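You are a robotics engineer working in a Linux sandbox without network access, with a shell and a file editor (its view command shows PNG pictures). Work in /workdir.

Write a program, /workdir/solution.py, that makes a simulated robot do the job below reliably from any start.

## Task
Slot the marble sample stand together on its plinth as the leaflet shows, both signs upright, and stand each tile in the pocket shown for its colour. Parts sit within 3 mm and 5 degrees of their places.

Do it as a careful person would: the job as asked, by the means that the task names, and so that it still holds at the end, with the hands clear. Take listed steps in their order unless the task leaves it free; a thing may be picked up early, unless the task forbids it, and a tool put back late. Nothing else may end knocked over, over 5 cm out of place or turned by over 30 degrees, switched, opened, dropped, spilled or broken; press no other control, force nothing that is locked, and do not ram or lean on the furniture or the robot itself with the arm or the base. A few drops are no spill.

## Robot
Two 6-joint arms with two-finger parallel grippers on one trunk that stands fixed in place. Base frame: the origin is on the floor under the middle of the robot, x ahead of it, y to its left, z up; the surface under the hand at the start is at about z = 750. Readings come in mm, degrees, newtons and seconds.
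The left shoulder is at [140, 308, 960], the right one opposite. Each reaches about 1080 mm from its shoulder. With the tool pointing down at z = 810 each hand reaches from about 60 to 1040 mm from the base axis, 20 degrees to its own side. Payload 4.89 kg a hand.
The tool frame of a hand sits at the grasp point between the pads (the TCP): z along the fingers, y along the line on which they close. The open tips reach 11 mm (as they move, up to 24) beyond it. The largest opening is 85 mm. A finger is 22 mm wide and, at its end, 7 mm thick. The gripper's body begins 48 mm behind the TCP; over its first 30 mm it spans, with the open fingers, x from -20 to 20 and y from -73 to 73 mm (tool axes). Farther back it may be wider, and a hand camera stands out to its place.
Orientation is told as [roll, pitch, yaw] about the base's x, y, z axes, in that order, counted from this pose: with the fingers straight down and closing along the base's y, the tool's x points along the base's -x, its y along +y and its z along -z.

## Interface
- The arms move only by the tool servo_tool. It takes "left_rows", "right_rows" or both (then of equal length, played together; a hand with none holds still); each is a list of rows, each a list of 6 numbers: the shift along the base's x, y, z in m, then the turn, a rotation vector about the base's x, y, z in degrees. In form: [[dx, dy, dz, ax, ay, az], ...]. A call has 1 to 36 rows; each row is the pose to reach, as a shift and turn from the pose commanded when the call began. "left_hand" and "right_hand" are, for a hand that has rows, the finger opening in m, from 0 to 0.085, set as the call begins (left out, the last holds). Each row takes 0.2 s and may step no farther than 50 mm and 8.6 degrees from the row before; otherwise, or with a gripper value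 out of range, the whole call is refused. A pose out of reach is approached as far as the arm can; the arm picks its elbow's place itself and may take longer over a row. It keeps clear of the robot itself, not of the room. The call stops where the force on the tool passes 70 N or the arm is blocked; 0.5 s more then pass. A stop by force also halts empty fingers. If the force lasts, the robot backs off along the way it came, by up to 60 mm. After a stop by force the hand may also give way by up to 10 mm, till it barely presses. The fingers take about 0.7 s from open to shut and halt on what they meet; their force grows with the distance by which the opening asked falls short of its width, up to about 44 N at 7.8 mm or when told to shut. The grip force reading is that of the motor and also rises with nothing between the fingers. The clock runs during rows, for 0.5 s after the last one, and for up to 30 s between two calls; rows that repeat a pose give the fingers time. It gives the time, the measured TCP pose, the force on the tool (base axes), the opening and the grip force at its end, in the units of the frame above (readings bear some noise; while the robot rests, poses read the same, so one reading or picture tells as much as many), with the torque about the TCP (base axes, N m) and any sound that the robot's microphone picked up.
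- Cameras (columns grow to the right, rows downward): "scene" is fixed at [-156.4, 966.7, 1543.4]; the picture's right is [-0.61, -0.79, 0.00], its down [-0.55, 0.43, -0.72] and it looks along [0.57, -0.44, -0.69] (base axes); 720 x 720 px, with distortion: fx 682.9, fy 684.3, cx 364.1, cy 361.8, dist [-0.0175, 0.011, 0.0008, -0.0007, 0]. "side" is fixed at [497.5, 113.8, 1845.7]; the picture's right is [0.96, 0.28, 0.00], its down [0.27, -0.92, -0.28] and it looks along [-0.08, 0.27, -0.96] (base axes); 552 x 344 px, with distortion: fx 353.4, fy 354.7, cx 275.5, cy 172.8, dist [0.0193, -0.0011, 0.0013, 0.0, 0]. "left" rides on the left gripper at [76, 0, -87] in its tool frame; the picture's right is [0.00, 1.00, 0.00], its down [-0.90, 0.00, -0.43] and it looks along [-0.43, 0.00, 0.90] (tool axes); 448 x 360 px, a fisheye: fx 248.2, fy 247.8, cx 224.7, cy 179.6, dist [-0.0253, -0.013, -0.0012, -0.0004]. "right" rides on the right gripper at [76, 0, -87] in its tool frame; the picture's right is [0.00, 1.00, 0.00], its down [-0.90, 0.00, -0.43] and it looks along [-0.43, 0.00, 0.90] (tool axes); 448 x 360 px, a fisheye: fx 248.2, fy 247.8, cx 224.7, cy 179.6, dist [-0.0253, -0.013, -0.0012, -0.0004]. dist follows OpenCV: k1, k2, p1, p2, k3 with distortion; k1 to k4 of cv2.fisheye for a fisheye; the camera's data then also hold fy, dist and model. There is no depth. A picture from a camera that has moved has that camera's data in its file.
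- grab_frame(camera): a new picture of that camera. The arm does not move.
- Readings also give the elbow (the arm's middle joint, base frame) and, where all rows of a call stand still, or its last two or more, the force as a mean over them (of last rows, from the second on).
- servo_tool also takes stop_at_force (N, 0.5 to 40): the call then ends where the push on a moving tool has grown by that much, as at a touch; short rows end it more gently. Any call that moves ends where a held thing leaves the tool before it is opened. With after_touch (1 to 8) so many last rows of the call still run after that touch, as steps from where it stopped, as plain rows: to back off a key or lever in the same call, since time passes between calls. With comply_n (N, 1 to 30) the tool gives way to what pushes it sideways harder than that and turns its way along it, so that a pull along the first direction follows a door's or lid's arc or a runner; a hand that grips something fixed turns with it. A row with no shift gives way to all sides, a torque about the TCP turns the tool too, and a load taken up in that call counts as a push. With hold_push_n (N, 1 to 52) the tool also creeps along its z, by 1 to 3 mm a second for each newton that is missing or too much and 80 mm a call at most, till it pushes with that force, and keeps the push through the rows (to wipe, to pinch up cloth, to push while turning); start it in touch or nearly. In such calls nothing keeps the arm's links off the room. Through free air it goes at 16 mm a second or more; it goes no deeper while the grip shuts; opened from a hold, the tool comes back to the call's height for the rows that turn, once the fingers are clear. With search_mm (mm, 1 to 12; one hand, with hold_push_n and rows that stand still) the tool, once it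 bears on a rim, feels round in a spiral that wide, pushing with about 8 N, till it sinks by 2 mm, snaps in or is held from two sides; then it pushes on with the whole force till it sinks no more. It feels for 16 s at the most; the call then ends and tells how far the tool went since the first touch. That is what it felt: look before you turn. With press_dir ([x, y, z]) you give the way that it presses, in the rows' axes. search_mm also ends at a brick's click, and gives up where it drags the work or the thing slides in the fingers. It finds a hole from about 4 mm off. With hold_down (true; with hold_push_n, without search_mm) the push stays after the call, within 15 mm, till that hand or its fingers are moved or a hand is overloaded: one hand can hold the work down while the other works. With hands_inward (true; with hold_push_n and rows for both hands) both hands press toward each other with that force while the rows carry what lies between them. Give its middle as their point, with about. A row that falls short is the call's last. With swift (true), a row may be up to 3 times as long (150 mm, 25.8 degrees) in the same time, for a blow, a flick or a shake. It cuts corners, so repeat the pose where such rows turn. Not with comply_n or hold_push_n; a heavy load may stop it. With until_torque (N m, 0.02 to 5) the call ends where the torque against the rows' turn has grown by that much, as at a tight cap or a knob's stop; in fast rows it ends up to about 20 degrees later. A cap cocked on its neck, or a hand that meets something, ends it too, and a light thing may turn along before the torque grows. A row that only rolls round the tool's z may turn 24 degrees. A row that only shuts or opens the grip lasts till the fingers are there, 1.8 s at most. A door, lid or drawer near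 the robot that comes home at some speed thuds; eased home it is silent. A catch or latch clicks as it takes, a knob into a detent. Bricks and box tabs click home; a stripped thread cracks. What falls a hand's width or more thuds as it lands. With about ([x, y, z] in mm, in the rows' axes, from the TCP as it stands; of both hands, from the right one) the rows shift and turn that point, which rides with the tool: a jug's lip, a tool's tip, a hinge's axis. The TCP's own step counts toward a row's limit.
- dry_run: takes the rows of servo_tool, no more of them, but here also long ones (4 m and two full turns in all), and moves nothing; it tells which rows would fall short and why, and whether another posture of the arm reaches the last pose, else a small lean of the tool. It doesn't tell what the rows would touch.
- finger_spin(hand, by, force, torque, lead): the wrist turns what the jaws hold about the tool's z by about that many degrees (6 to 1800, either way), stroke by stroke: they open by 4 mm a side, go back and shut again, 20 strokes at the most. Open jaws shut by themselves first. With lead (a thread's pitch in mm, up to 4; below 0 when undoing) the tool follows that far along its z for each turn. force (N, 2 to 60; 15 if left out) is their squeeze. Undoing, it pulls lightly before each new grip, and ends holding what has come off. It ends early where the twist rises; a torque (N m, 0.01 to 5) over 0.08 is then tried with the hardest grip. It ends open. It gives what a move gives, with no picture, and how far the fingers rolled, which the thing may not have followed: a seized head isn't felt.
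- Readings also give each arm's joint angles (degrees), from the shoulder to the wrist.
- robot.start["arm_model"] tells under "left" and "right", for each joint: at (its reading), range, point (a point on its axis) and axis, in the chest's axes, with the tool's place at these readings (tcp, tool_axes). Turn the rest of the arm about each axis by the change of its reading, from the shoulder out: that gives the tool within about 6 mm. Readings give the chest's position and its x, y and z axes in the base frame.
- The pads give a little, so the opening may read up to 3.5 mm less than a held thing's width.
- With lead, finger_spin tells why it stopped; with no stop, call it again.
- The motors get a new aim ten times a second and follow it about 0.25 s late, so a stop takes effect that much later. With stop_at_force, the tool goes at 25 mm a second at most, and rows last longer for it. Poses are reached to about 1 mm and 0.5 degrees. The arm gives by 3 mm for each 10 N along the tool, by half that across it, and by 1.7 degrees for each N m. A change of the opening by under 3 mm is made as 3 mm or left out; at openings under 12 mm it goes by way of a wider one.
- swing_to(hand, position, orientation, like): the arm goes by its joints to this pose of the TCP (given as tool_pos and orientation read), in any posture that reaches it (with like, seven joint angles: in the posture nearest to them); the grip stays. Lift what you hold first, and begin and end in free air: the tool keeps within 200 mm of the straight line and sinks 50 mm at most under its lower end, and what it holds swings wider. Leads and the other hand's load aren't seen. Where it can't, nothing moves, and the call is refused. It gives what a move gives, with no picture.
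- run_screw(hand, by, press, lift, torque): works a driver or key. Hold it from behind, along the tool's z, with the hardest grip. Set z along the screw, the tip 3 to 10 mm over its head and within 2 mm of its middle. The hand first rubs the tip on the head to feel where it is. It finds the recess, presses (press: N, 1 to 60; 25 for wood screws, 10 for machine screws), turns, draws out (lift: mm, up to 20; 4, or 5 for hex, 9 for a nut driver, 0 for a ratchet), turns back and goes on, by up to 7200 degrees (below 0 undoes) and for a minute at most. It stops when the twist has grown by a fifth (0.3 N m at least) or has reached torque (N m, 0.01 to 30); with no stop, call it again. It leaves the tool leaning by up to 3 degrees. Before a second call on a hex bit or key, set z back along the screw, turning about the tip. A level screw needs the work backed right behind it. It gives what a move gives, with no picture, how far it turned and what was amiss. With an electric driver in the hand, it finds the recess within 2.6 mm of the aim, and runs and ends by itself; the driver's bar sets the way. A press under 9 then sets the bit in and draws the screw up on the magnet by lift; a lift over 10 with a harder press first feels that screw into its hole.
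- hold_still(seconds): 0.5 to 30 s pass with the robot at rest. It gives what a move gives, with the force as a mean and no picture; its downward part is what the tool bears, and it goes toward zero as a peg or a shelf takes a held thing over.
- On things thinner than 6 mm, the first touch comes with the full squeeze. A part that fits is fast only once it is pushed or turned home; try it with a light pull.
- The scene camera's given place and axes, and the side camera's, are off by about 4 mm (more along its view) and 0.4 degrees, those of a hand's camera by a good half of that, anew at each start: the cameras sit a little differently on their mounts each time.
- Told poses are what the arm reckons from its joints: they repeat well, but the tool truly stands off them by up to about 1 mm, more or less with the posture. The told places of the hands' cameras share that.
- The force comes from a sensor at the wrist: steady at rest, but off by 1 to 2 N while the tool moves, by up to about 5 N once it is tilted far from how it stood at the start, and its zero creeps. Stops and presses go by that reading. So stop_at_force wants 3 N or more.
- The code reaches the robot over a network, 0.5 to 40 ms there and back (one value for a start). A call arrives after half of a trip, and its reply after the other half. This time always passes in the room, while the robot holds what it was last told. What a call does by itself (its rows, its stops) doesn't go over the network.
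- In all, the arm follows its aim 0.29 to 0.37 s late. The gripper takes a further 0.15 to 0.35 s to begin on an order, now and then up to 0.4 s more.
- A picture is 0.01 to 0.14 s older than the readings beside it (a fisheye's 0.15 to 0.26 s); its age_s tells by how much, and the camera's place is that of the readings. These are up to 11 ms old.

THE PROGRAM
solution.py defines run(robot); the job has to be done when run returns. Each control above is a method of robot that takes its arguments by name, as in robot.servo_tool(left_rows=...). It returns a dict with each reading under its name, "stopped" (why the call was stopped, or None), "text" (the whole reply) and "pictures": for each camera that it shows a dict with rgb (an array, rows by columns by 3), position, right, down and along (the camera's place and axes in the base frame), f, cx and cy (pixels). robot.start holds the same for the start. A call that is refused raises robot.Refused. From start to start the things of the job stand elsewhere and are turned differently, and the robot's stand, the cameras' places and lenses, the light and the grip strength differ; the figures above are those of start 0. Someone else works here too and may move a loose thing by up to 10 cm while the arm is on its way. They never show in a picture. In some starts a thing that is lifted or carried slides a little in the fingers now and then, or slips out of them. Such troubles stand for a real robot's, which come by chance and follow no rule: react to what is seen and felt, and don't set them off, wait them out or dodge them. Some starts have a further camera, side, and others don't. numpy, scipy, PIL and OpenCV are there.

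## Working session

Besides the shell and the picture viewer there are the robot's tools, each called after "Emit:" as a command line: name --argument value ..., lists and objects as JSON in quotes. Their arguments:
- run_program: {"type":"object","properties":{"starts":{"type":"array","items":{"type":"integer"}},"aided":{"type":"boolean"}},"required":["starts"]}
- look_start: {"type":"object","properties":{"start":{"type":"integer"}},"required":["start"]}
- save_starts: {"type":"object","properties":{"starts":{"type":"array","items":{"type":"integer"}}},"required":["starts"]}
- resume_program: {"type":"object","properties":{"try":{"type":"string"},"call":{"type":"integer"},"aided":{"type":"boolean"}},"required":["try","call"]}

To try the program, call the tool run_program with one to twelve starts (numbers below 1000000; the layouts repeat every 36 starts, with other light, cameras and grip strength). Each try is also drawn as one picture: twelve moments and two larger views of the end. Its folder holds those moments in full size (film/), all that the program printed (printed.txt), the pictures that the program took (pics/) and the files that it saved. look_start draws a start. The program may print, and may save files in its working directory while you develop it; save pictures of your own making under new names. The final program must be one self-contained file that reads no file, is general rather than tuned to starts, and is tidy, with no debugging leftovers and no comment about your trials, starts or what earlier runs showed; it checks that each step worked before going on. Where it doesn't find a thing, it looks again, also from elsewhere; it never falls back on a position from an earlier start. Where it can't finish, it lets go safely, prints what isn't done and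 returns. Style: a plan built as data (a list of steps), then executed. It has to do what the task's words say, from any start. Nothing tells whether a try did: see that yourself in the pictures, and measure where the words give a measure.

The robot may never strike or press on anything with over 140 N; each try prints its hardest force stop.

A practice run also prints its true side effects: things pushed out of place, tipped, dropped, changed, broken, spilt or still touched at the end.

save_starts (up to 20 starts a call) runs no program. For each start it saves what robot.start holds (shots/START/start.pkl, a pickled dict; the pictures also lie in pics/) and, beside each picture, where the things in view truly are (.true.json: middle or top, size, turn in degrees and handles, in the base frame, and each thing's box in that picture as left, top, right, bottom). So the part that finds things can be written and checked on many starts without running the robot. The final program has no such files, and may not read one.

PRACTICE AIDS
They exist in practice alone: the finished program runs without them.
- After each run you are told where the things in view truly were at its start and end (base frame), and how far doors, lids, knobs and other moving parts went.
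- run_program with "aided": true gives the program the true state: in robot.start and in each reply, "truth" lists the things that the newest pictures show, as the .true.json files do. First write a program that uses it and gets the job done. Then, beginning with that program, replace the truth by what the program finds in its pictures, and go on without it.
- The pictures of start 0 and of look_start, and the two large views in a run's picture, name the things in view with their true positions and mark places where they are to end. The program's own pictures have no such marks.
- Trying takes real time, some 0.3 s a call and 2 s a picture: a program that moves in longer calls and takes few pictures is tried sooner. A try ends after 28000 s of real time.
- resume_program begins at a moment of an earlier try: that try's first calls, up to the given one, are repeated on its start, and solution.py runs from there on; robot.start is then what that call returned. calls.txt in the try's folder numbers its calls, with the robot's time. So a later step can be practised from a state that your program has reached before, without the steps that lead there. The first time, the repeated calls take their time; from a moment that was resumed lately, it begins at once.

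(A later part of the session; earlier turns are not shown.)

```bash
cd /workdir && cat src/d_vision.py
```

```text
# ---------------------------------------------------------------- vision

BINS, GAMMA = 8, 1.8
PIXEL_BIAS, SHAPE_BIAS, LONG_EDGE = 0.2, 0.12, 60.0


class View:
    """A picture with its lens and, for a hand's camera, the pose and shape of the hand."""

    def __init__(self, picture, arm=None):
        self.rgb = picture['rgb'] * np.float32(arm.balance if arm else 1)
        self.focal = np.array([picture['f'], picture.get('fy', picture['f'])], np.float32)
        self.middle = np.array([picture['cx'], picture['cy']], np.float32)
        self.distortion = [float(k) for k in picture.get('dist', [0] * 5)]
        self.fisheye = picture.get('model') == 'fisheye'
        if arm:
            self.tool, self.camera = arm.pose, arm.camera
            self.fingers = moved(gripper(round(arm.opening + 1.5), 0)[:-2], arm.pose)
        else:
            axes = Rotation.from_matrix(np.transpose([picture[k] for k in ('right', 'down', 'along')])).as_matrix()
            self.tool, self.camera = frame(picture['position'], axes), Thing('camera', local=np.eye(4))
            self.fingers = np.zeros((0, 5, 3))

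    @property
    def pose(self):
        return self.tool @ self.camera.local

    @property
    def eye(self):
        return self.pose[:3, 3]

    def bent(self, angle):
        a, k = angle * angle, self.distortion
        return angle * (1 + a * (k[0] + a * (k[1] + a * (k[2] + a * k[3]))))

    def distorted(self, x, y):
        r, k = x * x + y * y, self.distortion
        scale = 1 + r * (k[0] + r * (k[1] + r * k[4]))
        return (x * scale + 2 * k[2] * x * y + k[3] * (r + 2 * x * x),
                y * scale + 2 * k[3] * x * y + k[2] * (r + 2 * y * y))

    def project(self, points):
        pose = self.pose.astype(points.dtype)
        x, y, z = pose[:3, :3].T @ points.reshape(-1, 3).T - (pose[:3, 3] @ pose[:3, :3])[:, None]
        if self.fisheye:
            radius = np.sqrt(x * x + y * y) + 1e-6
            scale = self.bent(np.minimum(np.arctan2(radius, z), 1.4)) / radius
            x, y = x * scale, y * scale
        else:
            z = np.maximum(z, 0.4 * np.hypot(x, y) + 1e-6)
            x, y = self.distorted(x / z, y / z)
        pixels = np.stack([x * self.focal[0] + self.middle[0], y * self.focal[1] + self.middle[1]], axis=-1)
        return pixels.reshape(points.shape[:-1] + (2,))

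    def rays(self, pixels):
        seen = (pixels - self.middle) / self.focal
        if self.fisheye:
            radius = angle = np.linalg.norm(seen, axis=1) + 1e-9
            for _ in range(6):
                angle = np.minimum(angle + radius - self.bent(angle), 1.4)
            rays = np.column_stack([seen * (np.sin(angle) / radius)[:, None], np.cos(angle)])
        else:
            flat = seen
            for _ in range(6):
                flat = flat + seen - np.column_stack(self.distorted(*flat.T))
            rays = unit(np.column_stack([flat, np.ones(len(flat))]))
        return rays @ self.pose[:3, :3].T

    def framed(self, pixels, border=5):
        height, width = self.rgb.shape[:2]
        u, v = pixels[..., 0], pixels[..., 1]
        inside = (u > border) & (u < width - 1 - border) & (v > border) & (v < height - 1 - border)
        if self.fisheye:
            inside &= np.hypot(u - self.middle[0], v - self.middle[1]) < 0.98 * self.focal[0] - border
        return inside

    def colours(self, pixels):
        spots = pixels.reshape(-1, 1 if pixels.ndim == 2 else pixels.shape[-2], 2).astype(np.float32)
        return cv2.remap(self.rgb, spots, None, cv2.INTER_CUBIC).reshape(pixels.shape[:-1] + (3,))

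    @cached_property
    def usable(self):
        """The pixels that show the room and not the hand."""
        height, width = self.rgb.shape[:2]
        pixels = np.stack(np.meshgrid(np.arange(0, width, 4) + 1.5, np.arange(0, height, 4) + 1.5), axis=-1)
        free = self.framed(pixels, 1)
        if len(self.fingers):
            free &= ~hidden(self.fingers, self.eye, self.eye + 300 * self.rays(pixels.reshape(-1, 2))).reshape(free.shape)
        free = cv2.resize(free.astype(np.uint8), (width, height), interpolation=cv2.INTER_NEAREST)
        return cv2.erode(free, np.ones((5, 5), np.uint8)) > 0

    @cached_property
    def edges(self):
        """For each pixel, how much of an edge it is (0 to 1) and the angle of the edge's normal."""
        smooth = cv2.GaussianBlur(self.rgb, (0, 0), 0.7)
        gx, gy = (cv2.Sobel(smooth, cv2.CV_32F, *order, scale=1 / 8) for order in ((1, 0), (0, 1)))
        double, mixed, power = (cv2.GaussianBlur(m, (0, 0), 0.7) for m in
                                (dot(gx, gx) - dot(gy, gy), 2 * dot(gx, gy), dot(gx, gx) + dot(gy, gy)))
        angle = np.arctan2(mixed, double) / 2
        slope = np.sqrt(dot(gx, gx) + dot(gy, gy))
        u, v = np.meshgrid(*(np.arange(n, dtype=np.float32) for n in slope.shape[::-1]))
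        crest = np.all([slope >= 0.97 * cv2.remap(slope, u + k * np.cos(angle), v + k * np.sin(angle), cv2.INTER_LINEAR)
                        for k in (-1, 1)], axis=0)
        straight = np.hypot(double, mixed) / (power + 1e-3)
        strength = np.clip((slope - 2) / (3 + 0.08 * smooth.mean(axis=2)), 0, 1) * straight * crest * self.usable
        return strength.astype(np.float32), angle

    @cached_property
    def responses(self):
        """How well an edge of each direction is matched at each pixel: coarse, middling and fine."""
        strength, angle = self.edges
        layers = np.stack([strength * np.maximum(np.cos(2 * (angle - np.pi * k / BINS)), 0) ** 2
                           for k in range(BINS)], axis=-1).astype(np.float32)
        levels = []
        for fade, steps in ((0.85, 5), (0.75, 3), (0.55, 2)):
            spread = layers
            for k in range(steps):
                kernel = cv2.getStructuringElement(cv2.MORPH_RECT if k % 2 else cv2.MORPH_CROSS, (3, 3))
                spread = np.maximum(spread, fade * cv2.dilate(spread, kernel))
            levels.append((255 * cv2.GaussianBlur(spread, (0, 0), 0.6)).astype(np.uint8))
        return levels


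def likeness(pixels, colour):
    """How well the pixels match a colour, from 0 to 1, under any likely light: warm from the side or cool from above."""
    washed_out, errors = (pixels.max(axis=-1) > 235) & (max(colour) > 130), []
    for lit in np.float32([colour, np.multiply(colour, (0.9, 1, 1.1)) + 10]):
        gain = np.clip(pixels @ lit / (lit @ lit), 0.38, 2.4)
        error = pixels - gain[..., None] * lit
        errors.append(dot(error, error) / (4 + np.where(washed_out, 0.2, 0.08) * gain * np.linalg.norm(lit)) ** 2)
    return np.exp(-0.5 * np.minimum(*errors)).astype(np.float32)


class Finder:
    """Scores and improves guesses at where a part rests in one attitude or, if it may lean, near that attitude.

    A guess holds the middle's x and y, the height of the lowest corner, the yaw, and the lean about x and y.
    """

    def __init__(self, kind, rest, views, heights, random, taken=(), lean=0.0):
        self.views, self.heights, self.random, self.lean = views, np.array(heights, float), random, lean
        shape, rotation = kind.shape, rest[:3, :3]
        self.rest = frame(-rotation @ shape.centre, rotation)
        self.period = 180 if any(abs(rotation[2] @ axis) > 0.99 for axis in kind.flips) else 360
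        points, skin, self.corners = (apply(self.rest, spots) for spots in (shape.points, shape.skin, shape.corners))
        self.levers = np.abs(self.corners).max(axis=0)[[[0, 1], [1, 2], [0, 2]]].max(axis=1)
        lowest = points[:, 2].min() + min(0.3 * np.ptp(points[:, 2]), TRAY_SLOT + 1)
        solids = blocks(shape.boxes, self.rest)
        eyes = [400 * turn(a * Z) @ (0.6, 0, 0.8) for a in range(0, 360, 45)]

        def choose(spots, count):
            shown = np.mean([~hidden(solids, eye, spots) for eye in eyes], axis=0)
            good = np.flatnonzero((shown > 0.3) & (spots[:, 2] > lowest))
            return good[np.linspace(0, len(good) - 1, min(count, len(good))).astype(int)]

        edge, face = choose(points, 64), choose(skin, 32)
        self.points, self.tangents, self.normals = points[edge], shape.tangents[edge] @ rotation.T, shape.normals[edge] @ rotation.T
        self.skin, self.skin_normals = skin[face], shape.skin_normals[face] @ rotation.T
        self.likeness = [likeness(cv2.GaussianBlur(view.rgb, (0, 0), 0.6), kind.colour) for view in views]
        for (view, match), thing in itertools.product(zip(views, self.likeness), taken):
            pixels = view.project(apply(thing.pose, thing.kind.shape.points))
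            cv2.fillConvexPoly(match, cv2.convexHull(pixels.astype(np.int32)), 0.2)

    def frames(self, guesses):
        """The rotations and middles that the guesses stand for."""
        rotations = turn(guesses[:, 3:4] * Z) @ turn(guesses[:, 4:] @ np.array([X, Y]))
        return rotations, guesses[:, :3] - (rotations[:, 2] @ self.corners.T).min(axis=1, keepdims=True) * Z

    def seeds(self, count, around, radius):
        """Guesses that lay a level edge of the part on an edge of its colour in a picture."""
        seeds = [np.zeros((0, 6))]
        for view, match in zip(self.views, self.likeness):
            strength, angle = view.edges
            weight = strength * cv2.dilate(match, np.ones((5, 5), np.uint8)) ** 2
            v, u = np.nonzero(weight > 0.1)
            pixels = np.column_stack([u, v]).astype(float)
            along = np.column_stack([-np.sin(angle[v, u]), np.cos(angle[v, u])])
            rays, beside = view.rays(pixels), view.rays(pixels + along)
            rays, beside = (r / np.maximum(-r[:, 2:], 1e-3) for r in (rays, beside))
            ground = view.eye + rays * (view.eye[2] - self.heights[0] - self.corners[:, 2].max())
            weight = weight[v, u] * (np.linalg.norm(ground[:, :2] - around[:2], axis=1) < radius + self.levers.max())
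            if weight.sum() < 3:
                continue
            number = int(count * min(weight.sum() / 100, 1))
            i = self.random.choice(len(weight), number, p=weight / weight.sum())
            j = self.random.choice(np.flatnonzero(np.abs(self.tangents[:, 2]) < 0.01), number)
            way = beside[i] - rays[i]
            yaw = np.degrees(np.arctan2(way[:, 1], way[:, 0]) - np.arctan2(self.tangents[j, 1], self.tangents[j, 0]))
            guesses = np.column_stack([np.zeros((number, 2)), self.random.choice(self.heights, number),
                                       yaw + 180 * self.random.integers(2, size=number),
                                       self.tangents[j, :2] * self.lean * self.random.uniform(-1, 1, (number, 1))])
            rotations, middles = self.frames(guesses)
            spots = middles + dot(rotations, self.points[j, None])
            guesses[:, :2] = (view.eye + rays[i] * (view.eye[2] - spots[:, 2:]) - spots)[:, :2]
            guesses = guesses[np.linalg.norm(guesses[:, :2] - around[:2], axis=1) < radius]
            seeds.append(guesses[np.argsort(-self.score(guesses, 0, [view]))[:count // 15]])
        return np.vstack(seeds)

    def score(self, guesses, level, only=None):
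        """The share of the part's edges and faces that the pictures bear out."""
        rotations, middles = map(np.float32, self.frames(guesses))
        sums = np.zeros((4, len(guesses)))

        def placed(points):
            return np.tensordot(rotations, points.astype(np.float32), (2, 1)).transpose(0, 2, 1) + middles[:, None]

        points, ahead, skin = placed(self.points), placed(self.points + self.tangents), placed(self.skin)
        for view, match in zip(self.views, self.likeness):
            if only and view not in only:
                continue
            eye = np.einsum('nji,nj->ni', rotations, view.eye - middles)
            size = np.array(match.shape[::-1]) - 1

            def look_up(pixels, facing):
                u, v = np.moveaxis(np.clip(pixels + 0.5, 0, size).astype(np.int32), -1, 0)
                return v, u, facing & view.usable[v, u] & (u > 0) & (v > 0) & (u < size[0]) & (v < size[1])

            pixels = view.project(points)
            way = view.project(ahead) - pixels
            distance = np.linalg.norm(eye, axis=1)[:, None]
            fronts = [eye @ n.T - dot(n, self.points) > 0.02 * distance for n in self.normals.transpose(1, 0, 2)]
            v, u, seen = look_up(pixels, fronts[0] | fronts[1])
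            direction = np.rint(np.arctan2(way[..., 0], -way[..., 1]) * (BINS / np.pi)).astype(np.int32) % BINS
            weight = seen * np.hypot(way[..., 0], way[..., 1]) * np.where(fronts[0] & fronts[1], 0.5, 1)
            sums[:2] += dot(weight, view.responses[level][v, u, direction]) / 255, weight.sum(axis=1)
            facing = (eye @ self.skin_normals.T - dot(self.skin_normals, self.skin)) / distance
            v, u, seen = look_up(view.project(skin), facing > 0.2)
            weight = seen * facing * view.focal[0] / distance
            sums[2:] += dot(weight, match[v, u]), weight.sum(axis=1)
        return sums[0] / (sums[1] + 0.08 * len(self.points)) * np.sqrt(sums[2] / (sums[3] + 0.02 * len(self.skin)))

    def search(self, around, radius):
        """The best few poses, each with its score, the best first."""
        guesses = self.seeds(24000 if self.lean else 6000, around, radius)
        if not len(guesses):
            return []
        scale = np.array([1, 1, 0.5, *57 / self.levers]) * (np.arange(6) < (6 if self.lean else 4))
        for level, keep, spread in ((0, 40, 6), (0, 24, 4), (1, 12, 3), (1, 8, 2), (2, 6, 1.2), (2, 6, 0.6)):
            guesses = self.distinct(guesses, self.score(guesses, level), keep)
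            for _ in range(6 if self.lean else 2):
                steps = self.random.normal(size=(len(guesses), 30, 6)) * spread * scale
                steps *= self.random.random(steps.shape) < 0.55
                steps[:, 0] = 0
                tried = guesses[:, None] + steps
                resting = self.heights[np.abs(tried[..., 2:3] - self.heights).argmin(axis=-1)]
                tried[..., 2] = np.clip(tried[..., 2], resting - 1, resting + 2)
                best = self.score(tried.reshape(-1, 6), level).reshape(len(guesses), -1).argmax(axis=1)
                guesses = tried[np.arange(len(tried)), best]
        scores, (rotations, middles) = self.score(guesses, 2), self.frames(guesses)
        return [(scores[k], frame(middles[k], rotations[k]) @ self.rest) for k in np.argsort(-scores)]

    def distinct(self, guesses, scores, keep):
        guesses, kept = guesses[np.argsort(-scores)], []
        while len(guesses) and len(kept) < keep:
            kept.append(guesses[0])
            apart = guesses - guesses[0]
            turned = np.abs(np.sin(np.radians(apart[:, 3:] * (180 / self.period, 0.5, 0.5)))) @ self.levers
            guesses = guesses[np.linalg.norm(apart[:, :3], axis=1) + turned > 6 + 0.06 * self.levers[0]]
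        return np.array(kept)


def nearest_edges(view, pixels, normals, radius):
    """For each pixel, the offset along its normal to the likeliest edge, and how clear that edge is (0 to 1)."""
    steps = np.arange(-radius - 1, radius + 1.01, 0.5)
    along = normals[:, ::-1] * (-1, 1)
    spots = pixels[:, None] + steps[:, None] * normals[:, None]
    profile = np.mean([view.colours(spots + side * along[:, None]) for side in (-1.2, 0, 1.2)], axis=0).clip(0)
    level = profile.mean(axis=(1, 2), keepdims=True) + 1
    profile = level / GAMMA * (profile / level) ** GAMMA
    slope = np.linalg.norm(profile[:, 2:] - profile[:, :-2], axis=2)
    peaks = (slope[:, 1:-1] >= slope[:, 2:]) & (slope[:, 1:-1] > slope[:, :-2])
    merit = peaks * np.sqrt(slope[:, 1:-1]) * np.exp(-(steps[2:-2] / radius) ** 2)
    rows, best = np.arange(len(pixels)), merit.argmax(axis=1) + 1
    a, b, c = (slope[rows, best + k] for k in (-1, 0, 1))
    offsets = steps[best + 1] + np.clip(0.25 * (a - c) / (a - 2 * b + c - 1e-9), -0.25, 0.25)
    return offsets, peaks.any(axis=1) * np.clip((b - 3) / (6 + 0.12 * level.ravel()), 0, 1)


def outline(view, things):
    """For each thing, its edge points that the picture shows apart from other edges."""
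    solids = np.vstack([view.fingers] + [thing.solids for thing in things])
    owners = np.concatenate([np.full(len(thing.kind.shape.points), k) for k, thing in enumerate(things)])
    numbers = np.concatenate([np.arange(len(thing.kind.shape.points)) for thing in things])
    points = np.vstack([apply(thing.pose, thing.kind.shape.points) for thing in things])
    tangents = np.vstack([thing.kind.shape.tangents @ thing.pose[:3, :3].T for thing in things])
    pixels = view.project(points)
    ways = view.project(points + tangents) - pixels
    floors = np.array([thing.floor for thing in things])[owners]
    shown = np.flatnonzero(view.framed(pixels, 7) & (np.linalg.norm(ways, axis=1) > 0.15) & (points[:, 2] > floors))
    shown = shown[~hidden(solids, view.eye, points[shown])]
    pairs = shown[cKDTree(pixels[shown]).query_pairs(4.0, output_type='ndarray')]
    i, j = np.vstack([pairs, pairs[:, ::-1]]).T
    ways, apart = unit(ways), pixels[j] - pixels[i]
    crowded = ((np.abs(apart[:, 0] * ways[i, 1] - apart[:, 1] * ways[i, 0]) < 2.0) & (np.abs(dot(ways[i], ways[j])) > 0.8)
               & (np.linalg.norm(np.cross(points[j] - points[i], tangents[i]), axis=1) > 1.0))
    shown = np.setdiff1d(shown, i[crowded])
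    return {thing: numbers[shown[owners[shown] == k]] for k, thing in enumerate(things)}


def refine(views, things, freedom, radii=(4, 3, 2, 1.5, 1.5)):
    """Moves the free things and cameras till the things' edges lie on those of the pictures.

    freedom gives for each how far it may be off: shifts and turns along the axes of its parent, or their covariance.
    The points of one straight edge err together, so a long edge counts for little more than a short one.
    Returns for each thing the share of its outline that is matched, and that outline's length in pixels.
    """
    free = list(freedom)
    stiffness = np.linalg.inv(block_diag(*(np.diag(f ** 2) if f.ndim == 1 else f for f in freedom.values())))
    total = np.zeros(6 * len(free))

    def pivot(body):
        return np.zeros(3) if body.kind and isinstance(body.parent, Arm) else body.local[:3, 3]

    def compare(view, thing, chosen, movers, radius):
        shape, pose = thing.kind.shape, thing.pose
        points = apply(pose, shape.points[chosen])
        pixels = view.project(points)
        flow = (view.project(points[:, None] + 0.1 * np.eye(3)) - pixels[:, None]) / 0.1
        ways = np.einsum('nk,nkj->nj', shape.tangents[chosen] @ pose[:3, :3].T, flow)
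        normals, lengths = unit(ways[:, ::-1] * (-1, 1)), np.linalg.norm(ways, axis=1) * shape.step
        pull, slopes = dot(flow, normals[:, None]), np.zeros((len(points), len(free), 6))
        for body in movers:
            parent = view.tool if body is view.camera else body.parent.pose if body.parent else np.eye(4)
            local = (-pull if body is view.camera else pull) @ parent[:3, :3]
            lever = apply(inverse(parent), points) - pivot(body)
            slopes[:, free.index(body)] = np.hstack([local, np.radians(np.cross(lever, local))])
        creases = (dot(shape.normals[chosen], ((view.eye - points) @ pose[:3, :3])[:, None]) > 0).all(axis=1)
        offsets, clear = nearest_edges(view, pixels, normals, radius)
        outward = ~creases * dot(pull @ pose[:3, :3], shape.normals[chosen].sum(axis=1))
        if isinstance(thing.parent, Arm):
            within = view.colours(pixels + (offsets - 3 * np.sign(outward))[:, None] * normals)
            clear *= np.minimum(0.15 + 2 * likeness(within, thing.shown), 1)
        offsets += shape.rounding * outward
        lines, trust = shape.lines[chosen], clear * np.minimum(lengths / 2, 2)
        bias = np.sqrt(PIXEL_BIAS ** 2 + SHAPE_BIAS ** 2 * dot(pull, pull))
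        trust /= 1 + np.bincount(lines, trust)[lines] * bias ** 2
        return (slopes.reshape(len(points), -1), offsets, bias, clear, trust, creases, lengths,
                1 / (1 + np.bincount(lines, lengths)[lines] / LONG_EDGE), [things.index(thing)] * len(points))

    for stage, radius in enumerate(radii):
        if stage in (0, len(radii) - 2):
            outlines = [outline(view, things) for view in views]
        rows = [compare(view, thing, chosen, movers, radius)
                for view, shown in zip(views, outlines) for thing, chosen in shown.items()
                for movers in [[body for body in (thing, thing.parent, view.camera) if body in freedom]]
                if movers and len(chosen) >= 3]
        if not rows:
            return {thing: (0.0, 0.0) for thing in things}
        slopes, offsets, bias, clear, trust, creases, lengths, shares, owners = map(np.concatenate, zip(*rows))
        step = np.zeros_like(total)
        for _ in range(6):
            weights = trust / (1 + ((offsets - slopes @ step) / (radius / 4)) ** 2) ** 1.5
            step = np.linalg.solve((slopes.T * weights) @ slopes + stiffness,
                                   (slopes.T * weights) @ offsets - stiffness @ total)
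        total += step
        for body, change in zip(free, step.reshape(-1, 6)):
            body.local = frame(pivot(body) + change[:3], turn(change[3:])) @ frame(-pivot(body)) @ body.local
    matched = lengths * np.minimum(2 * clear, 1) * np.exp(-((offsets - slopes @ step) / (4 * bias)) ** 2)
    lengths = np.where(creases, matched + 0.3 * (lengths - matched), lengths)
    matched, weighed, lengths = (np.bincount(owners, w, len(things)) for w in (shares * matched, shares * lengths, lengths))
    return dict(zip(things, zip(matched / (weighed + 1e-6), lengths)))


def surface(thing, views, things):
    """The colours that the pictures show on the thing's faces, and the area of picture that each stands for."""
    solids = np.vstack([other.solids for other in things])
    points, normals = apply(thing.pose, thing.kind.shape.skin), thing.kind.shape.skin_normals @ thing.pose[:3, :3].T
    colours, areas = [np.zeros((1, 3))], [[1e-6]]
    for view in views:
        pixels, facing = view.project(points), dot(normals, unit(view.eye - points))
        shown = np.flatnonzero(view.framed(pixels) & (facing > 0.25) & (points[:, 2] > thing.floor))
        shown = shown[~hidden(np.vstack([solids, view.fingers]), view.eye, points[shown])]
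        if len(shown):
            colours.append(view.colours(pixels[shown]))
            areas.append(facing[shown] * (view.focal[0] / np.linalg.norm(view.eye - points[shown], axis=1)) ** 2)
    return np.vstack(colours), np.concatenate(areas)


def colour_gap(a, b):
    """How far two colours are apart, with little regard to how brightly they are lit."""
    ratio = np.log((np.maximum(a, 0) + 8) / np.add(b, 8))
    return np.hypot(ratio.mean() / 0.6, np.linalg.norm(ratio - ratio.mean()) / 0.1)
```

```bash
cd /workdir && cat src/e_world.py src/h_plan.py src/j_run.py
```

```text
# ---------------------------------------------------------------- the robot's picture of the table

WORK_RADIUS, NARROW_SWING = 520.0, 15.0


class World:
    """The things as far as they are known, and safe ways for the arms among them."""

    def __init__(self, robot):
        self.robot, self.random = robot, np.random.default_rng(0)
        self.arms = [Arm(robot, 'left'), Arm(robot, 'right')]
        self.plinth, self.leaflet = Thing('plinth', PLINTH), Thing('leaflet', LEAFLET)
        self.trays = [Thing('tray', kind) for kind in TRAYS]
        self.parts = ([Thing('brass plate', PLATE), Thing('header sign', HEADER)]
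                      + [Thing('side', SIDE) for _ in range(2)] + [Thing('rail', RAIL) for _ in range(3)]
                      + [Thing(f'{colour} tile', kind) for colour, kind in TILES.items()])
        self.table = TABLE_Z

    @property
    def things(self):
        return [thing for thing in (self.plinth, self.leaflet, *self.trays, *self.parts) if thing.known]

    @property
    def loose(self):
        return [part for part in self.parts if part.known and part.parent is None]

    @property
    def unfitted(self):
        return [part for part in self.parts if part.parent is None]

    @property
    def fitted(self):
        return [part for part in self.parts if part.parent is self.plinth]

    @property
    def surveyed(self):
        return all(part.known for part in self.parts)

    @property
    def working(self):
        return [arm for arm in self.arms if arm.calibrated]

    def held(self, arm):
        return next((part for part in self.parts if part.parent is arm), None)

    def other(self, arm):
        return self.arms[1 - self.arms.index(arm)]

    def nearest(self, spot):
        return min(self.arms, key=lambda arm: np.linalg.norm(arm.base - spot))

    def overlaps(self, thing, others, depth=2.5):
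        """Whether the thing would be inside one of the others; parts may be sunk in a tray."""
        solids = [other.solids for other in others
                  if not any(a.kind in TRAYS and b.kind.holds for a, b in ((thing, other), (other, thing)))]
        return bool(solids) and clearance(thing.solids, np.vstack(solids)) < -depth

    def bears(self, part):
        """Whether there is something right under the part for it to rest on."""
        solids = np.vstack([self.slab(self.table)] + [thing.solids for thing in self.things if thing not in (part, self.leaflet)])
        return clearance(part.solids, solids, -(8 if all(tray.known for tray in self.trays) else 20) * Z) < 0

    def resting(self, part):
        """The pose close to the part's own in which it rests flat on the table, on a tray or in a tray's slot, if any."""
        axes, top = part.pose[:3, :3].T, frame((*part.centre[:2], part.heights.max()))
        up = max([*axes, *-axes], key=lambda axis: axis[2])
        flat = top @ frame(rotation=turn(unit(np.cross(up, Z)) * angle_between(up, Z))) @ inverse(top) @ part.pose
        on_tray = [np.all(np.abs(apply(inverse(tray.pose), part.centre)[:2]) < tray.kind.shape.size[:2] / 2 + 10)
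                   for tray in self.trays if tray.known]
        levels = [TRAY_TOP - TRAY_SLOT, TRAY_TOP] * (any(on_tray) or len(on_tray) < 2) + [0] * (not any(on_tray))
        rises = self.table + np.array(levels) - apply(flat, part.kind.shape.corners)[:, 2].min()
        rise = min(rises, key=abs)
        return [shifted(flat, rise * Z)] if abs(rise) < 6 and angle_between(up, Z) < 7 else []

    def slab(self, top):
        return blocks([span((-3000, 3000), (-3000, 3000), (0, top))])

    def scenery(self, *without):
        """The table and the things on it, with room for those that are not found yet."""
        floor = self.table + (0 if all(tray.known for tray in self.trays) else TRAY_TOP)
        return np.vstack([self.slab(floor if self.leaflet.known else self.table + 260)]
                         + [thing.solids for thing in self.things if thing not in without])

    def obstacles(self, arm, without=None, parked=False):
        """Everything that this arm must keep off; parked takes the other arm to be at its home."""
        other = self.other(arm)
        return np.vstack([self.scenery(without, self.held(arm)),
                          other.solids(other.home if parked else other.pose, gripper(FULL_OPENING, 4))])

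    def route(self, arm, goal, opening):
        """Rows up, across as low as is safe, and down to the goal; the way down is given apart."""
        start, load, fixed = arm.aim, self.held(arm), self.obstacles(arm)
        hand = np.vstack([gripper(round(opening)), gripper(round(arm.opening))[:10]])
        if load:
            hand = np.vstack([hand, blocks(load.kind.shape.boxes, load.local)])
        top = max([self.table + (0 if self.surveyed else 160)] + [part.heights.max() for part in self.loose])
        far = np.linalg.norm(goal[:2, 3] - start[:2, 3]) > 40
        below = np.vstack([fixed, self.slab(min(top, self.table + 160))]) if far else fixed

        def free(poses, solids, room):
            sweeps = np.diff(poses[:, :3, 3], axis=0, append=poses[-1:, :3, 3])
            return clearance(arm.solids(poses, hand), solids, sweeps, room + 1).min() > room

        levels = np.arange(min(start[2, 3], goal[2, 3]), self.table + 520, 12)
        for room, level in itertools.product((22 if load else 12, 7), levels):
            ends = [shifted(pose, max(level - pose[2, 3], 0) * Z) for pose in (start, goal)]
            up, down = (np.array([a] + line(a, b, 40)) for a, b in ((start, ends[0]), (ends[1], goal)))
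            if not all(np.allclose(arm.within_reach(leg), leg) or free(arm.within_reach(leg), fixed, 0) for leg in (up, down)):
                continue
            for long_way in (False, True):
                across = arm.within_reach(np.array([ends[0]] + swing(*ends, long_way)))
                roll = arm.posture(across)['roll']
                if (np.abs(np.diff(roll)).max() < 60 and arm.slack(across).min() > min(0, *arm.slack(across[[0, -1]])) - 1
                        and free(across, below, room if far or gap(*ends)[1] > 10 else 0)):
                    rows = [*arm.within_reach(up[1:]), *across[1:]], list(arm.within_reach(down[1:]))
                    return [[row for a, b in zip([first] + leg, leg) if sum(gap(a, b)) > 0.01 for row in line(a, b, 49, 8.4)]
                            for first, leg in zip((start, across[-1]), rows)]
        return None

    def face_ahead(self):
        """Swings the arms in before they stretch out, since the room beside the robot is not known."""
        for arm in self.arms:
            swung = arm.posture(arm.aim)['swung']
            if swung > NARROW_SWING:
                self.travel(arm, frame(arm.base, turn(-arm.outward * swung * Z)) @ frame(-arm.base) @ arm.aim, alone=False)

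    def keep_to_work(self):
        """Keeps the arms from swinging out farther than the work needs."""
        for arm in self.arms:
            x, y, _ = self.plinth.centre - arm.base
            edge = np.arctan2(arm.outward * y, x) + np.arcsin(min(WORK_RADIUS / np.hypot(x, y), 1))
            arm.widest = max(np.degrees(edge) + 10, NARROW_SWING)

    def park(self, arm):
        if gap(arm.aim, arm.home)[0] > 20:
            way = self.route(arm, arm.home, arm.opening)
            if way is None:
                raise NoWay(f'the {arm.name} arm finds no way back')
            arm.go(way[0] + way[1])

    def travel(self, arm, goal, opening=None, stay_above=False, alone=True):
        """Takes the hand to the goal, or to the safe height over it; if it works alone, the other arm makes way."""
        if alone:
            self.park(self.other(arm))
        way = self.route(arm, goal, arm.opening if opening is None else opening)
        if way is None:
            arm.missed.append(goal)
            raise NoWay(f'the {arm.name} arm finds no free way')
        arm.go(way[0] + ([] if stay_above else way[1]), opening, rest=2)
        arm.settle()

    def look(self, arm):
        return View(self.robot.grab_frame(camera=arm.name)['pictures'][arm.name], arm)

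    def viewpoints(self, arm, target, distance, sight=-Z, roll=None):
        """Poses from which the hand's camera sees the target, the best first, each with its cost."""
        tilts = [np.zeros(3)] + [tilt * turn(a * Z) @ X for tilt in (12, 24, 36, 48) for a in range(0, 360, 30)]
        rotations = (turn(tilts)[:, None] @ turn(np.arange(0, 360, 20)[:, None] * Z) @ TOOL_DOWN).reshape(-1, 3, 3)
        lines = rotations @ turn(-15 * Y) @ Z
        poses = frame(target - distance * lines - rotations @ CAMERA_MOUNT[:3, 3], rotations)
        rolls = arm.posture(poses)['roll']
        costs = angle_between(lines, sight) + 0.3 * angle_between(rotations[:, :, 2], -Z)
        costs += 0.08 * np.abs(rolls - arm.posture(arm.aim)['roll']) if roll is None else 0.5 * np.abs(rolls - roll)
        order = np.argsort(costs)
        order = order[arm.slack(poses[order]) > 4][:150]
        fixed = np.vstack([self.obstacles(arm, parked=True), self.slab(self.table + (60 if self.surveyed else 160))])
        room = clearance(arm.solids(poses[order], gripper(FULL_OPENING)), fixed, limit=20) if len(order) else []
        return [(costs[k], poses[k]) for k, spare in zip(order, room) if spare > 15]

    def inspect(self, target, distance, arms=None, **wishes):
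        """A picture of the target by the arm that is best placed for it, or None."""
        options = [(cost + 15 * (gap(arm.aim, arm.home)[0] < 20), arm, pose)
                   for arm in arms or self.working for cost, pose in self.viewpoints(arm, target, distance, **wishes)[:3]]
        for _, arm, pose in sorted(options, key=lambda option: option[0]):
            try:
                self.travel(arm, pose, None if self.held(arm) else FULL_OPENING)
                return self.look(arm)
            except NoWay:
                continue
        return None
# ---------------------------------------------------------------- the plan


@dataclass(eq=False)
class Step:
    """One part to fit. Its place is told from the plinth; rims are the heights above it at which it can catch.

    It bears on the parts of earlier steps (or on the plinth, for None) at the two points given with them.
    """
    label: str
    kind: Kind
    place: np.ndarray
    rims: tuple
    bearings: tuple
    drops: tuple = (0,)
    part: Thing = None

    @property
    def points(self):
        return np.array([point for _, point in self.bearings])


def make_plan(colours):
    """The steps in the leaflet's order; colours holds the tiles' names in rows from the front."""
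    foot = PLINTH_TOP - SIDE_SLOT
    plate = Step('the brass plate', PLATE, frame((0, PLATE_Y, PLINTH_TOP - PLATE_SLOT)), (PLATE_SLOT,),
                 ((None, -40 * X), (None, 40 * X)))
    sides = [Step(f'the {name} side', SIDE, frame((x, SIDE_Y, foot)), (SIDE_SLOT,), ((None, -60 * Y), (None, 60 * Y)))
             for name, x in (('left', -SIDE_X), ('right', SIDE_X))]
    on_sides = ((sides[0], -SIDE_X * X), (sides[1], SIDE_X * X))
    rails = [Step(f'the {name} rail', RAIL, frame((0, SIDE_Y + y, foot + z - NOTCH)), (2 * NOTCH, NOTCH), on_sides)
             for name, (y, z) in zip(('front', 'middle', 'back'), SEATS)]
    header = Step('the header sign', HEADER, frame((0, SIDE_Y + FORK[0], foot + FORK[1] - NOTCH)),
                  (SIDE.shape.size[2] - FORK[1] + NOTCH, NOTCH), on_sides)
    tiles = [Step(f'the {row[k]} tile', TILES[row[k]], rail.place @ frame((POCKETS_X[k], 0, RAIL.shape.size[2] - POCKET)),
                  (POCKET,), ((rail, -25 * X), (rail, 25 * X)), drops=(0, 4, 8))
             for rail, row in zip(rails[::-1], colours[::-1]) for k in (0, 2, 1)]
    return [plate, *sides, *rails, header, *tiles]
def run(robot):
    world = World(robot)
    scout = Scout(world)
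    fitter, plan = Fitter(world, scout), []
    try:
        scout.survey()
        plan = make_plan(scout.read_leaflet())
        for step in plan:
            fitter.fit(step)
        for step in fitter.review(plan):
            fitter.fit(step)
    except (Trouble, robot.Refused) as trouble:
        print(trouble)
    fitter.withdraw()
    undone = [step.label for step in plan if step.part not in world.fitted]
    print('Not done: ' + (', '.join(undone) or 'the whole stand') if undone or not plan else 'The stand is complete.')
```

```bash
cd /workdir && cat src/f_scout.py
```

```text
# ---------------------------------------------------------------- finding things

LOOSE = np.array([3, 3, 2, 3, 3, 3])
LEVEL = np.array([3, 3, 0.3, 0.05, 0.05, 3])
MOUNTED = np.array([2.5, 2.5, 2.5, 0.25, 0.25, 0.25])
AS_SEEN = np.array([1.5, 1.5, 0.8, 0.15, 0.15, 0.5])
AS_SETTLED = np.array([1, 1, 0.1, 0.05, 0.05, 0.5])
AS_EXPECTED = np.array([0.3, 0.3, 0.1, 0.05, 0.05, 0.2])
GRIPPED = np.array([0.6, 0.3, 0.6, 0.4, 0.5, 0.4])
SEATED = np.array([0.35, 0.35, 0.02, 0.02, 0.02, 0.15])
CONVINCING, PLAUSIBLE, DOUBTFUL = 0.55, 0.45, 0.35
SURFACES = (0, TRAY_TOP - TRAY_SLOT, TRAY_TOP, PLINTH_TOP)
ANY_HEIGHT = 10 * SURFACES + tuple(range(0, 130, 3))


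def grid(step, count):
    return [(x, y, 0) for x, y in itertools.product(step * np.arange(-count, count + 1), repeat=2)]


def ring(middle, radius, count):
    return [middle + radius * turn(360 * k / count * Z) @ X for k in range(count)]


def searches(kind, fallen):
    """The attitudes, heights and leans in which to look for a kind of thing; a rail may have toppled off its tray."""
    if fallen:
        return [(kind.rests, SURFACES, 0), (kind.rests, ANY_HEIGHT, 50)]
    if kind is RAIL:
        return [(kind.rests[:2], kind.levels, 0), (kind.rests[:2], kind.levels, 20)]
    return [(kind.rests[:1], kind.levels, 0)]


class Scout:
    """Finds things in pictures and keeps the world up to date."""

    def __init__(self, world):
        self.world, self.vouched = world, None

    def freedom(self, thing):
        return LOOSE if thing.kind.holds or thing.kind is LEAFLET else LEVEL

    def surroundings(self, thing):
        return [thing] + [other for other in self.world.things if other is not thing and other.near(thing, 150)]

    def judge(self, thing, views, freedom):
        """Fits a guess to the pictures and tells how well they bear it out, from 0 to 1."""
        near = self.surroundings(thing)
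        support, length = refine(views, near, {thing: freedom}, (3, 2, 1.5, 1.5))[thing]
        colours, areas = surface(thing, views, near)
        thing.shown = np.median(colours, axis=0)
        return support * length / (length + 30) * np.average(likeness(colours, thing.kind.colour), weights=areas) ** 0.4

    def settle(self, part, views):
        """Fits a loose part to the pictures, resting flat unless they speak against that; gives the merit."""
        def fit(pose, freedom, bonus):
            part.local = pose
            merit = self.judge(part, views, freedom)
            return merit + bonus, merit, part.local, freedom

        fits = [(part.pose, LOOSE, 0)] + [(flat, LEVEL, 0.15) for flat in self.world.resting(part)]
        _, merit, pose, freedom = max((fit(*start) for start in fits), key=lambda result: result[0])
        along = np.eye(3)[part.kind.shape.size[:2].argmax()]
        fits = [fit(pose @ frame(shift * along), freedom, -0.02) for shift in (-15, -10, -5, 5, 10, 15)
                if part.kind.shape is not TILE_SHAPE]
        _, merit, part.local, _ = max([(merit, merit, pose, freedom)] + fits, key=lambda result: result[0])
        return merit

    def sightings(self, kind, views, around, radius, fallen):
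        """Guesses at things of a kind that are not known yet, each with its merit; fallen ones may lie in any way."""
        world, found = self.world, []
        taken = [thing for thing in world.things if thing.kind.colour == kind.colour]
        wide = [(rests, np.add(heights, world.table), lean, (around, radius)) for rests, heights, lean in searches(kind, fallen)]
        narrow = [([max(kind.attitudes, key=lambda rest: rest[2, :3] @ was.pose[2, :3])],
                   was.heights.min() + np.arange(-14, 25, 2), 12, (was.centre, 40))
                  for part in world.parts if part.kind is kind and not part.known for was in [part.last_seen] if was]
        for rests, heights, lean, where in wide + narrow:
            scored = [pair for rest in rests for pair in Finder(kind, rest, views, heights, world.random, taken, lean).search(*where)]
            guesses = [Thing('guess', kind, pose) for score, pose in sorted(scored, key=lambda pair: -pair[0]) if score > 0.15]
            guesses = [guess for guess in guesses if not world.overlaps(guess, world.things, 8)]
            found += [(self.judge(guess, views, self.freedom(guess)), guess) for guess in guesses[:4 * min(len(rests), 2)]]
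        return [(merit, guess) for merit, guess in found
                if not world.overlaps(guess, world.things, 6) and (not fallen or world.bears(guess))]

    def find(self, wanted, regions, fallen=False):
        """Looks for the wanted things that are not known; each region is pictures, a spot and a radius round it."""
        kinds = dict.fromkeys(thing.kind for thing in wanted if not thing.known)
        seen = [sighting for kind in kinds for region in regions for sighting in self.sightings(kind, *region, fallen)]
        known = {thing: copy.copy(thing) for thing in wanted if thing.known}
        taken = list(known.values())
        for merit, guess in sorted(seen, key=lambda sighting: -sighting[0]):
            places, filled = (sum(thing.kind.shape is guess.kind.shape for thing in group) for group in (wanted, taken))
            needed = PLAUSIBLE if guess.kind in (LEAFLET, *TRAYS) else CONVINCING
            if merit > needed and filled < places and not self.world.overlaps(guess, taken, 6 if fallen else 2.5):
                taken.append(guess)
        if len(taken) > len(known):
            costs = [[colour_gap(guess.shown, thing.kind.colour) ** 2 - (known.get(thing) is guess)
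                      if guess.kind.shape is thing.kind.shape else 1e6 for thing in wanted] for guess in taken]
            for thing in wanted:
                thing.local = None
            for i, j in zip(*linear_sum_assignment(costs)):
                wanted[j].local, wanted[j].shown = taken[i].pose, taken[i].shown
            return self.find(wanted, regions, fallen)
        return all(thing.known for thing in wanted)

    def forget_absent(self, things, views):
        """Forgets those of the things that ought to show plainly in the pictures and don't, and gives them."""
        fits = refine(views, self.world.things, {thing: AS_EXPECTED for thing in things}, (1.5, 1.5)) if things else {}
        absent = [thing for thing in things if fits[thing][0] < 0.2 and fits[thing][1] > 150]
        for thing in absent:
            thing.forget()
        return absent

    def views_of(self, spot, heading, distance=320, slant=0.3, arms=None):
        """Two pictures of a spot, from opposite sides."""
        aside = slant * turn(heading * Z) @ X
        views = [self.world.inspect(spot, distance, arms, sight=unit(sign * aside - Z)) for sign in (-1, 1)]
        return [view for view in views if view]

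    def look_closely(self, part, heading=0.0):
        """Fits a loose part to two more pictures, of its faces if it stands; tells whether they bear it out."""
        x, y, z = part.pose[:3, part.kind.shape.size.argmin()]
        close = self.views_of(part.centre, heading if abs(z) > 0.7 else np.degrees(np.arctan2(y, x)), 240, 0.5)
        part.pictures = part.pictures + close
        self.settle(part, part.pictures)
        return self.judge(part, close, AS_SEEN) > PLAUSIBLE

    def seek(self, around):
        """Looks for lost parts at a spot, then round it, then all over the work; a closer look must bear out each find."""
        world = self.world
        around = np.array([*around[:2], world.table + 20])
        spots = [around, around, *ring(around, 170, 5), *(thing.centre for thing in (*world.trays, world.plinth) if thing.known)]
        heading = world.random.uniform(0, 180)
        for k, spot in enumerate(spot for spot in spots if np.linalg.norm(spot - world.plinth.centre) < WORK_RADIUS):
            views = self.views_of(spot, heading + 90 * k)
            self.forget_absent(world.loose + [tray for tray in world.trays if tray.known], views)
            lost = [part for part in world.unfitted if not part.known]
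            self.find(world.trays, [(views, spot, 250)])
            self.find(world.unfitted, [(views, spot, 250)], fallen=True)
            for part in (part for part in lost if part.known):
                part.pictures = views
                if not self.look_closely(part, heading + 90 * k + 90):
                    part.local = None
                elif part.kind in (PLATE, HEADER):
                    self.read_sign(part)
            if world.surveyed:
                return

    def read_sign(self, sign):
        """Settles which edge of a sign is its top: the outline hardly tells, but the lettering is in the upper half."""
        world, (length, thickness, height) = self.world, sign.kind.shape.size
        side = np.sign(sign.pose[:3, 1] @ (world.nearest(sign.centre).base + 1000 * Z - sign.centre))
        view = world.inspect(sign.centre, 190, sight=unit(-side * sign.pose[:3, 1] - 0.7 * Z)) or sign.pictures[-1]
        self.judge(sign, [view], AS_SEEN)
        rows = height * np.array([0.25, 0.3, 0.35, 0.65, 0.7, 0.75])[:, None]
        spots = np.stack(np.broadcast_arrays(length * np.linspace(-0.35, 0.35, 50), side * thickness / 2, rows), axis=-1)
        lower, upper = np.abs(np.diff(view.colours(view.project(apply(sign.pose, spots))).mean(axis=2))).reshape(2, -1).mean(axis=1)
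        if lower > upper * (1 + 0.3 * sign.pose[2, 2]):
            sign.local = sign.local @ frame(height * Z, turn(180 * Y))

    def best_fit(self, kind, view, poses, shifts):
        """The pose that suits one picture best, of those reached from some poses with some shifts in their own axes."""
        guesses = [Thing('guess', kind, pose @ frame(shift)) for pose in poses for shift in shifts]

        def support(guess):
            return refine([view], [guess], {guess: LOOSE}, (3, 2, 1.5, 1.5))[guess][0]

        return max(guesses, key=support).pose

    def adjust(self, views):
        """Fits the cameras' mounts and all that is known to the pictures at once."""
        freedom = {thing: self.freedom(thing) for thing in self.world.things}
        self.world.plinth.local[2, 3] = self.world.table
        refine(views, list(freedom), freedom | {view.camera: MOUNTED / 3 for view in views}, (3, 2, 1.5, 1.5))

    def calibrate(self, arm, views):
        """Finds how the hand's camera sits and what colour cast it has, from its pictures of the plinth."""
        plinth, corners = self.world.plinth, PLINTH.shape.corners
        seen = [inverse(view.pose) @ self.best_fit(PLINTH, view, [plinth.pose], grid(4, 2)) for view in views]
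        doubts = np.concatenate([MOUNTED, LEVEL / (10 if self.world.working else 1)])

        def changed(change):
            return [frame(pose[:3, 3] + part[:3], turn(part[3:]) @ pose[:3, :3])
                    for pose, part in zip((CAMERA_MOUNT, plinth.pose), (change * doubts).reshape(2, 6))]

        def errors(change):
            mount, pose = changed(change)
            misses = [apply(view.tool @ mount @ local, corners) - apply(pose, corners) for view, local in zip(views, seen)]
            return np.concatenate([np.ravel(misses * np.array([1, 1, 0.4])), change])

        arm.camera.local, plinth.local = changed(least_squares(errors, np.zeros(12)).x)
        gain = PLINTH.colour / np.median(surface(plinth, views, [plinth])[0], axis=0).clip(1)
        arm.balance, arm.calibrated = np.clip(gain / gain.mean(), 0.8, 1.25), True
        for view in views:
            view.rgb *= np.float32(arm.balance)

    def overview(self, arm, spot, rolls=(-60, 70), distance=430):
        views = [self.world.inspect(spot, distance, [arm], roll=roll) for roll in rolls]
        return [view for view in views if view]

    def find_plinth(self):
        """Finds the plinth, first where the fixed cameras show it; gives the pictures that the hand took of it."""
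        world, pictures = self.world, self.world.robot.start['pictures']
        middle = np.array([600, 0, world.table])
        scored = [pair for name in ('scene', 'side') if name in pictures for pair in
                  Finder(PLINTH, PLINTH.rests[0], [View(pictures[name])], [world.table], world.random).search(middle, 900)[:1]]
        for spot in [pose[:3, 3] for score, pose in scored if score > 0.25] + [middle + y * Y for y in (0, 350, -350)]:
            arm = world.nearest(spot)
            views = self.overview(arm, spot)
            if any(self.find([world.plinth], [([view], spot, 350)]) for view in views):
                self.calibrate(arm, views)
                world.plinth.local = None
                if self.find([world.plinth], [(views, spot, 350)]):
                    return views
        raise Trouble('the plinth is not to be seen')

    def wooden_patches(self, views):
        """The middles of the two places round the plinth that look most like a tray."""
        steps = np.arange(-560.0, 561, 10)
        offsets = np.stack(np.broadcast_arrays(steps[:, None], steps, TRAY_TOP - PLINTH_TOP / 2), axis=-1)
        wood, seen = np.zeros((2, len(steps), len(steps)))
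        for view in views:
            pixels = view.project(self.world.plinth.centre + offsets)
            wood += view.framed(pixels) * likeness(view.colours(pixels), TRAYS[0].colour)
            seen += view.framed(pixels)
        wood = cv2.GaussianBlur(wood / np.maximum(seen, 1), (0, 0), 7) * (np.linalg.norm(offsets, axis=-1) < 440)
        for _ in TRAYS:
            best = offsets[np.unravel_index(wood.argmax(), wood.shape)]
            wood[np.linalg.norm(offsets - best, axis=-1) < 330] = 0
            yield self.world.plinth.centre + best

    def survey(self):
        """Finds the plinth, the leaflet, the trays and the parts."""
        world = self.world
        world.face_ahead()
        views = self.find_plinth()
        world.keep_to_work()
        centre, regions = world.plinth.centre, []
        for spot in [None, *ring(centre, 130, 4)]:
            views += [] if spot is None else self.overview(world.nearest(centre), spot, [0])
            if self.find([world.leaflet], [(views, centre, 480)]):
                break
        else:
            raise Trouble('the leaflet is not to be seen')
        for spot in sorted(self.wooden_patches(views), key=lambda spot: not world.nearest(spot).calibrated):
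            arm = world.nearest(spot)
            if not arm.calibrated:
                own = self.overview(arm, centre)
                self.calibrate(arm, own)
                views += own
            close = self.views_of(spot, 90 + np.degrees(np.arctan2(*(spot - centre)[1::-1])), arms=[arm])
            regions.append((views[:2] + close, spot, 280))
            views += close
        self.adjust(views)
        self.find(world.parts, regions)
        self.find(world.trays, [(pictures, spot, 120) for pictures, spot, _ in regions])
        for _, spot, _ in regions:
            if not world.surveyed:
                self.seek(spot)
        for arm in sorted(world.working, key=lambda arm: arm is world.nearest(centre)):
            views += self.overview(arm, centre, (75, -75), 215)
        self.adjust(views)
        for part in world.loose:
            part.pictures = [view for view in views if view.framed(view.project(part.centre))]
            self.settle(part, part.pictures)

    def read_leaflet(self):
        """The colours of the tiles in the leaflet's view from above, in rows from the front."""
        world, leaflet, names = self.world, self.world.leaflet, list(TILES)
        cells = CHART_SCALE * np.array([[(x + along, y + SIDE_Y, 0) for along in (-12, -6, 0, 6, 12)]
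                                        for y, _ in SEATS for x in POCKETS_X])
        for distance, aside in ((240, 0), (280, 0.3), (280, -0.3), (330, 0)):
            spot = leaflet.pose[:3, 3]
            view = world.inspect(spot, distance, sight=unit(aside * leaflet.pose[:3, 0] - leaflet.pose[:3, 2] - Z))
            if view is None:
                continue
            found = Finder(LEAFLET, LEAFLET.rests[0], [view], [world.table + LEAFLET_FOOT], world.random).search(leaflet.centre, 150)
            leaflet.put(self.best_fit(LEAFLET, view, [leaflet.pose] + [pose for _, pose in found[:2]], grid(6, 1)))
            colours = np.median(view.colours(view.project(apply(leaflet.pose, cells))), axis=1)
            gaps = np.array([[colour_gap(colour, TILES[name].colour) for name in names] for colour in colours])
            cell, order = linear_sum_assignment(gaps ** 2)
            if np.count_nonzero(gaps.argmin(axis=1) == order) >= 8 and gaps[cell, order].max() < 6:
                return np.take(names, order).reshape(len(SEATS), -1).tolist()
        raise Trouble('the leaflet cannot be read')

    def find_missing(self):
        for part in self.world.unfitted:
            if not part.known and part.last_seen is not None:
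                self.seek(part.last_seen.centre)

    def confirm(self, part, views):
        """Fits a loose part to new pictures too, and makes sure from the last one that neither it nor a neighbour has gone."""
        self.settle(part, part.pictures + views)
        self.judge(part, views, AS_SETTLED)
        gone = self.forget_absent([other for other in self.world.loose if other is not part and other.near(part, 30)], views[-1:])
        if refine(views[-1:], self.surroundings(part), {part: AS_EXPECTED}, (2, 1.5, 1.5))[part][0] < DOUBTFUL:
            part.forget()
            gone.append(part)
        if gone:
            raise Changed(f'the {gone[-1].name} is not where it was')

    def fit_stand(self, views, pose):
        """Fits the plinth, from this pose on, and the parts on it to the pictures; tells how well they match."""
        world = self.world
        world.plinth.local = frame((*pose[:2, 3], world.table), turn(np.degrees(np.arctan2(*pose[1::-1, 0])) * Z))
        fits = refine(views, world.things, {world.plinth: AS_SEEN} | {part: SEATED for part in world.fitted})
        supports, lengths = np.transpose([fits[thing] for thing in (world.plinth, *world.fitted)])
        return supports @ lengths / (lengths.sum() + 30)

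    def follow_stand(self, view):
        """Fits the stand to the picture; if it does not show there, it is looked for from above."""
        world, plinth = self.world, self.world.plinth
        before, layout = plinth.pose, [part.local for part in world.fitted]

        def merit(views, pose):
            for part, local in zip(world.fitted, layout):
                part.local = local
            return self.fit_stand(views, pose)

        if merit([view], before) > DOUBTFUL or self.vouched == len(layout):
            return
        views = self.views_of(plinth.centre, world.random.uniform(0, 180))
        found = Finder(PLINTH, PLINTH.rests[0], views, [world.table], world.random).search(plinth.centre, 200)
        guesses = [before @ frame(shift) for shift in grid(6, 1)] + [pose @ turned for _, pose in found
                                                                     for turned in (np.eye(4), frame(rotation=turn(180 * Z)))]
        if merit(views, max(guesses, key=lambda pose: merit(views, pose))) < DOUBTFUL:
            plinth.local = before
        if max(gap(plinth.pose, before)) < 3:
            self.vouched = len(layout)
        raise Changed('the stand did not show where it was expected')

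    def follow_held(self, view, part):
        """Fits the held part to the picture: as it was gripped, unless it shows clearly that it has slid or swung."""
        gripped, pads, near = part.local, frame((0, 0, tip_reach(part.parent.holding) - 10)), self.surroundings(part)
        down = -part.parent.pose[2, :3] * (1, 0, 1)
        ways = np.array([[*4 * down, 0, 0, 0], [*np.cross(pads[:3, 3], np.radians(2 * Y)), *2 * Y]])
        part.shown = np.median(surface(part, [view], near)[0], axis=0).clip(1)

        def fit(pose, freedom, radii):
            part.local = pose
            support, length = refine([view], near, {part: freedom}, radii)[part]
            distance, angle = gap(part.local @ inverse(gripped) @ pads, pads)
            return support * length / (length + 30) - 0.006 * distance - 0.012 * angle, part.local

        slides = [shifted(pads, slide * down) @ frame(rotation=turn(angle * Y)) @ inverse(pads) @ gripped
                  for slide, angle in itertools.product((-5, 0, 5, 10, 15), (-10, -5, 0, 5, 10))]
        loose, slid = max((fit(pose, np.diag(GRIPPED ** 2) + ways.T @ ways, (7, 4, 2, 1.5, 1.5)) for pose in slides),
                          key=lambda pair: pair[0])
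        firm, part.local = fit(gripped, GRIPPED, (3, 2, 1.5, 1.5))
        if loose > max(firm + 0.08, 0.4):
            part.local = slid
        return max(loose, firm)

    def check_seat(self, step, views):
        """Whether the step's part shows at its place rather than caught on a rim; None if neither is sure."""
        world, part, expected, fits = self.world, step.part, step.part.local, []
        for rises in [(0, 0)] + [ends for rim in step.rims for ends in ((rim, rim), (0, rim), (rim, 0))]:
            part.local = nudged(expected, step.points, np.outer(rises, Z))
            merit = self.judge(part, views, LOOSE / 2)
            distance, angle = gap(*(pose @ frame(part.kind.shape.centre) for pose in (part.local, step.place)))
            fits.append((merit, distance < 2.5 and angle < 4))
        merit, seated = max(fits, key=lambda fit: fit[0] + 0.06 * fit[1])
        part.local = expected
        if seated and merit > DOUBTFUL:
            self.fit_stand(views, world.plinth.pose)
            return True
        return False if merit > CONVINCING else None

    def seated(self, step, view=None):
        """Checks a part that has been let go, from other sides if need be; one that is not seated has to be found again."""
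        world, part, verdicts = self.world, step.part, []
        face = part.pose[:3, part.kind.shape.size.argmin()]
        face = face * np.sign(face @ (part.centre - world.nearest(part.centre).base))
        looks = (world.inspect(part.centre, 220, sight=unit(turn(angle * Z) @ face * 0.7 - Z)) for angle in (0, 180, 60))
        for view in filter(None, itertools.chain([view], looks)):
            self.follow_stand(view)
            verdicts.append(self.check_seat(step, [view]))
            if verdicts[-1] or verdicts.count(False) == 2:
                break
        if not any(verdicts):
            part.forget()
        return any(verdicts)
```

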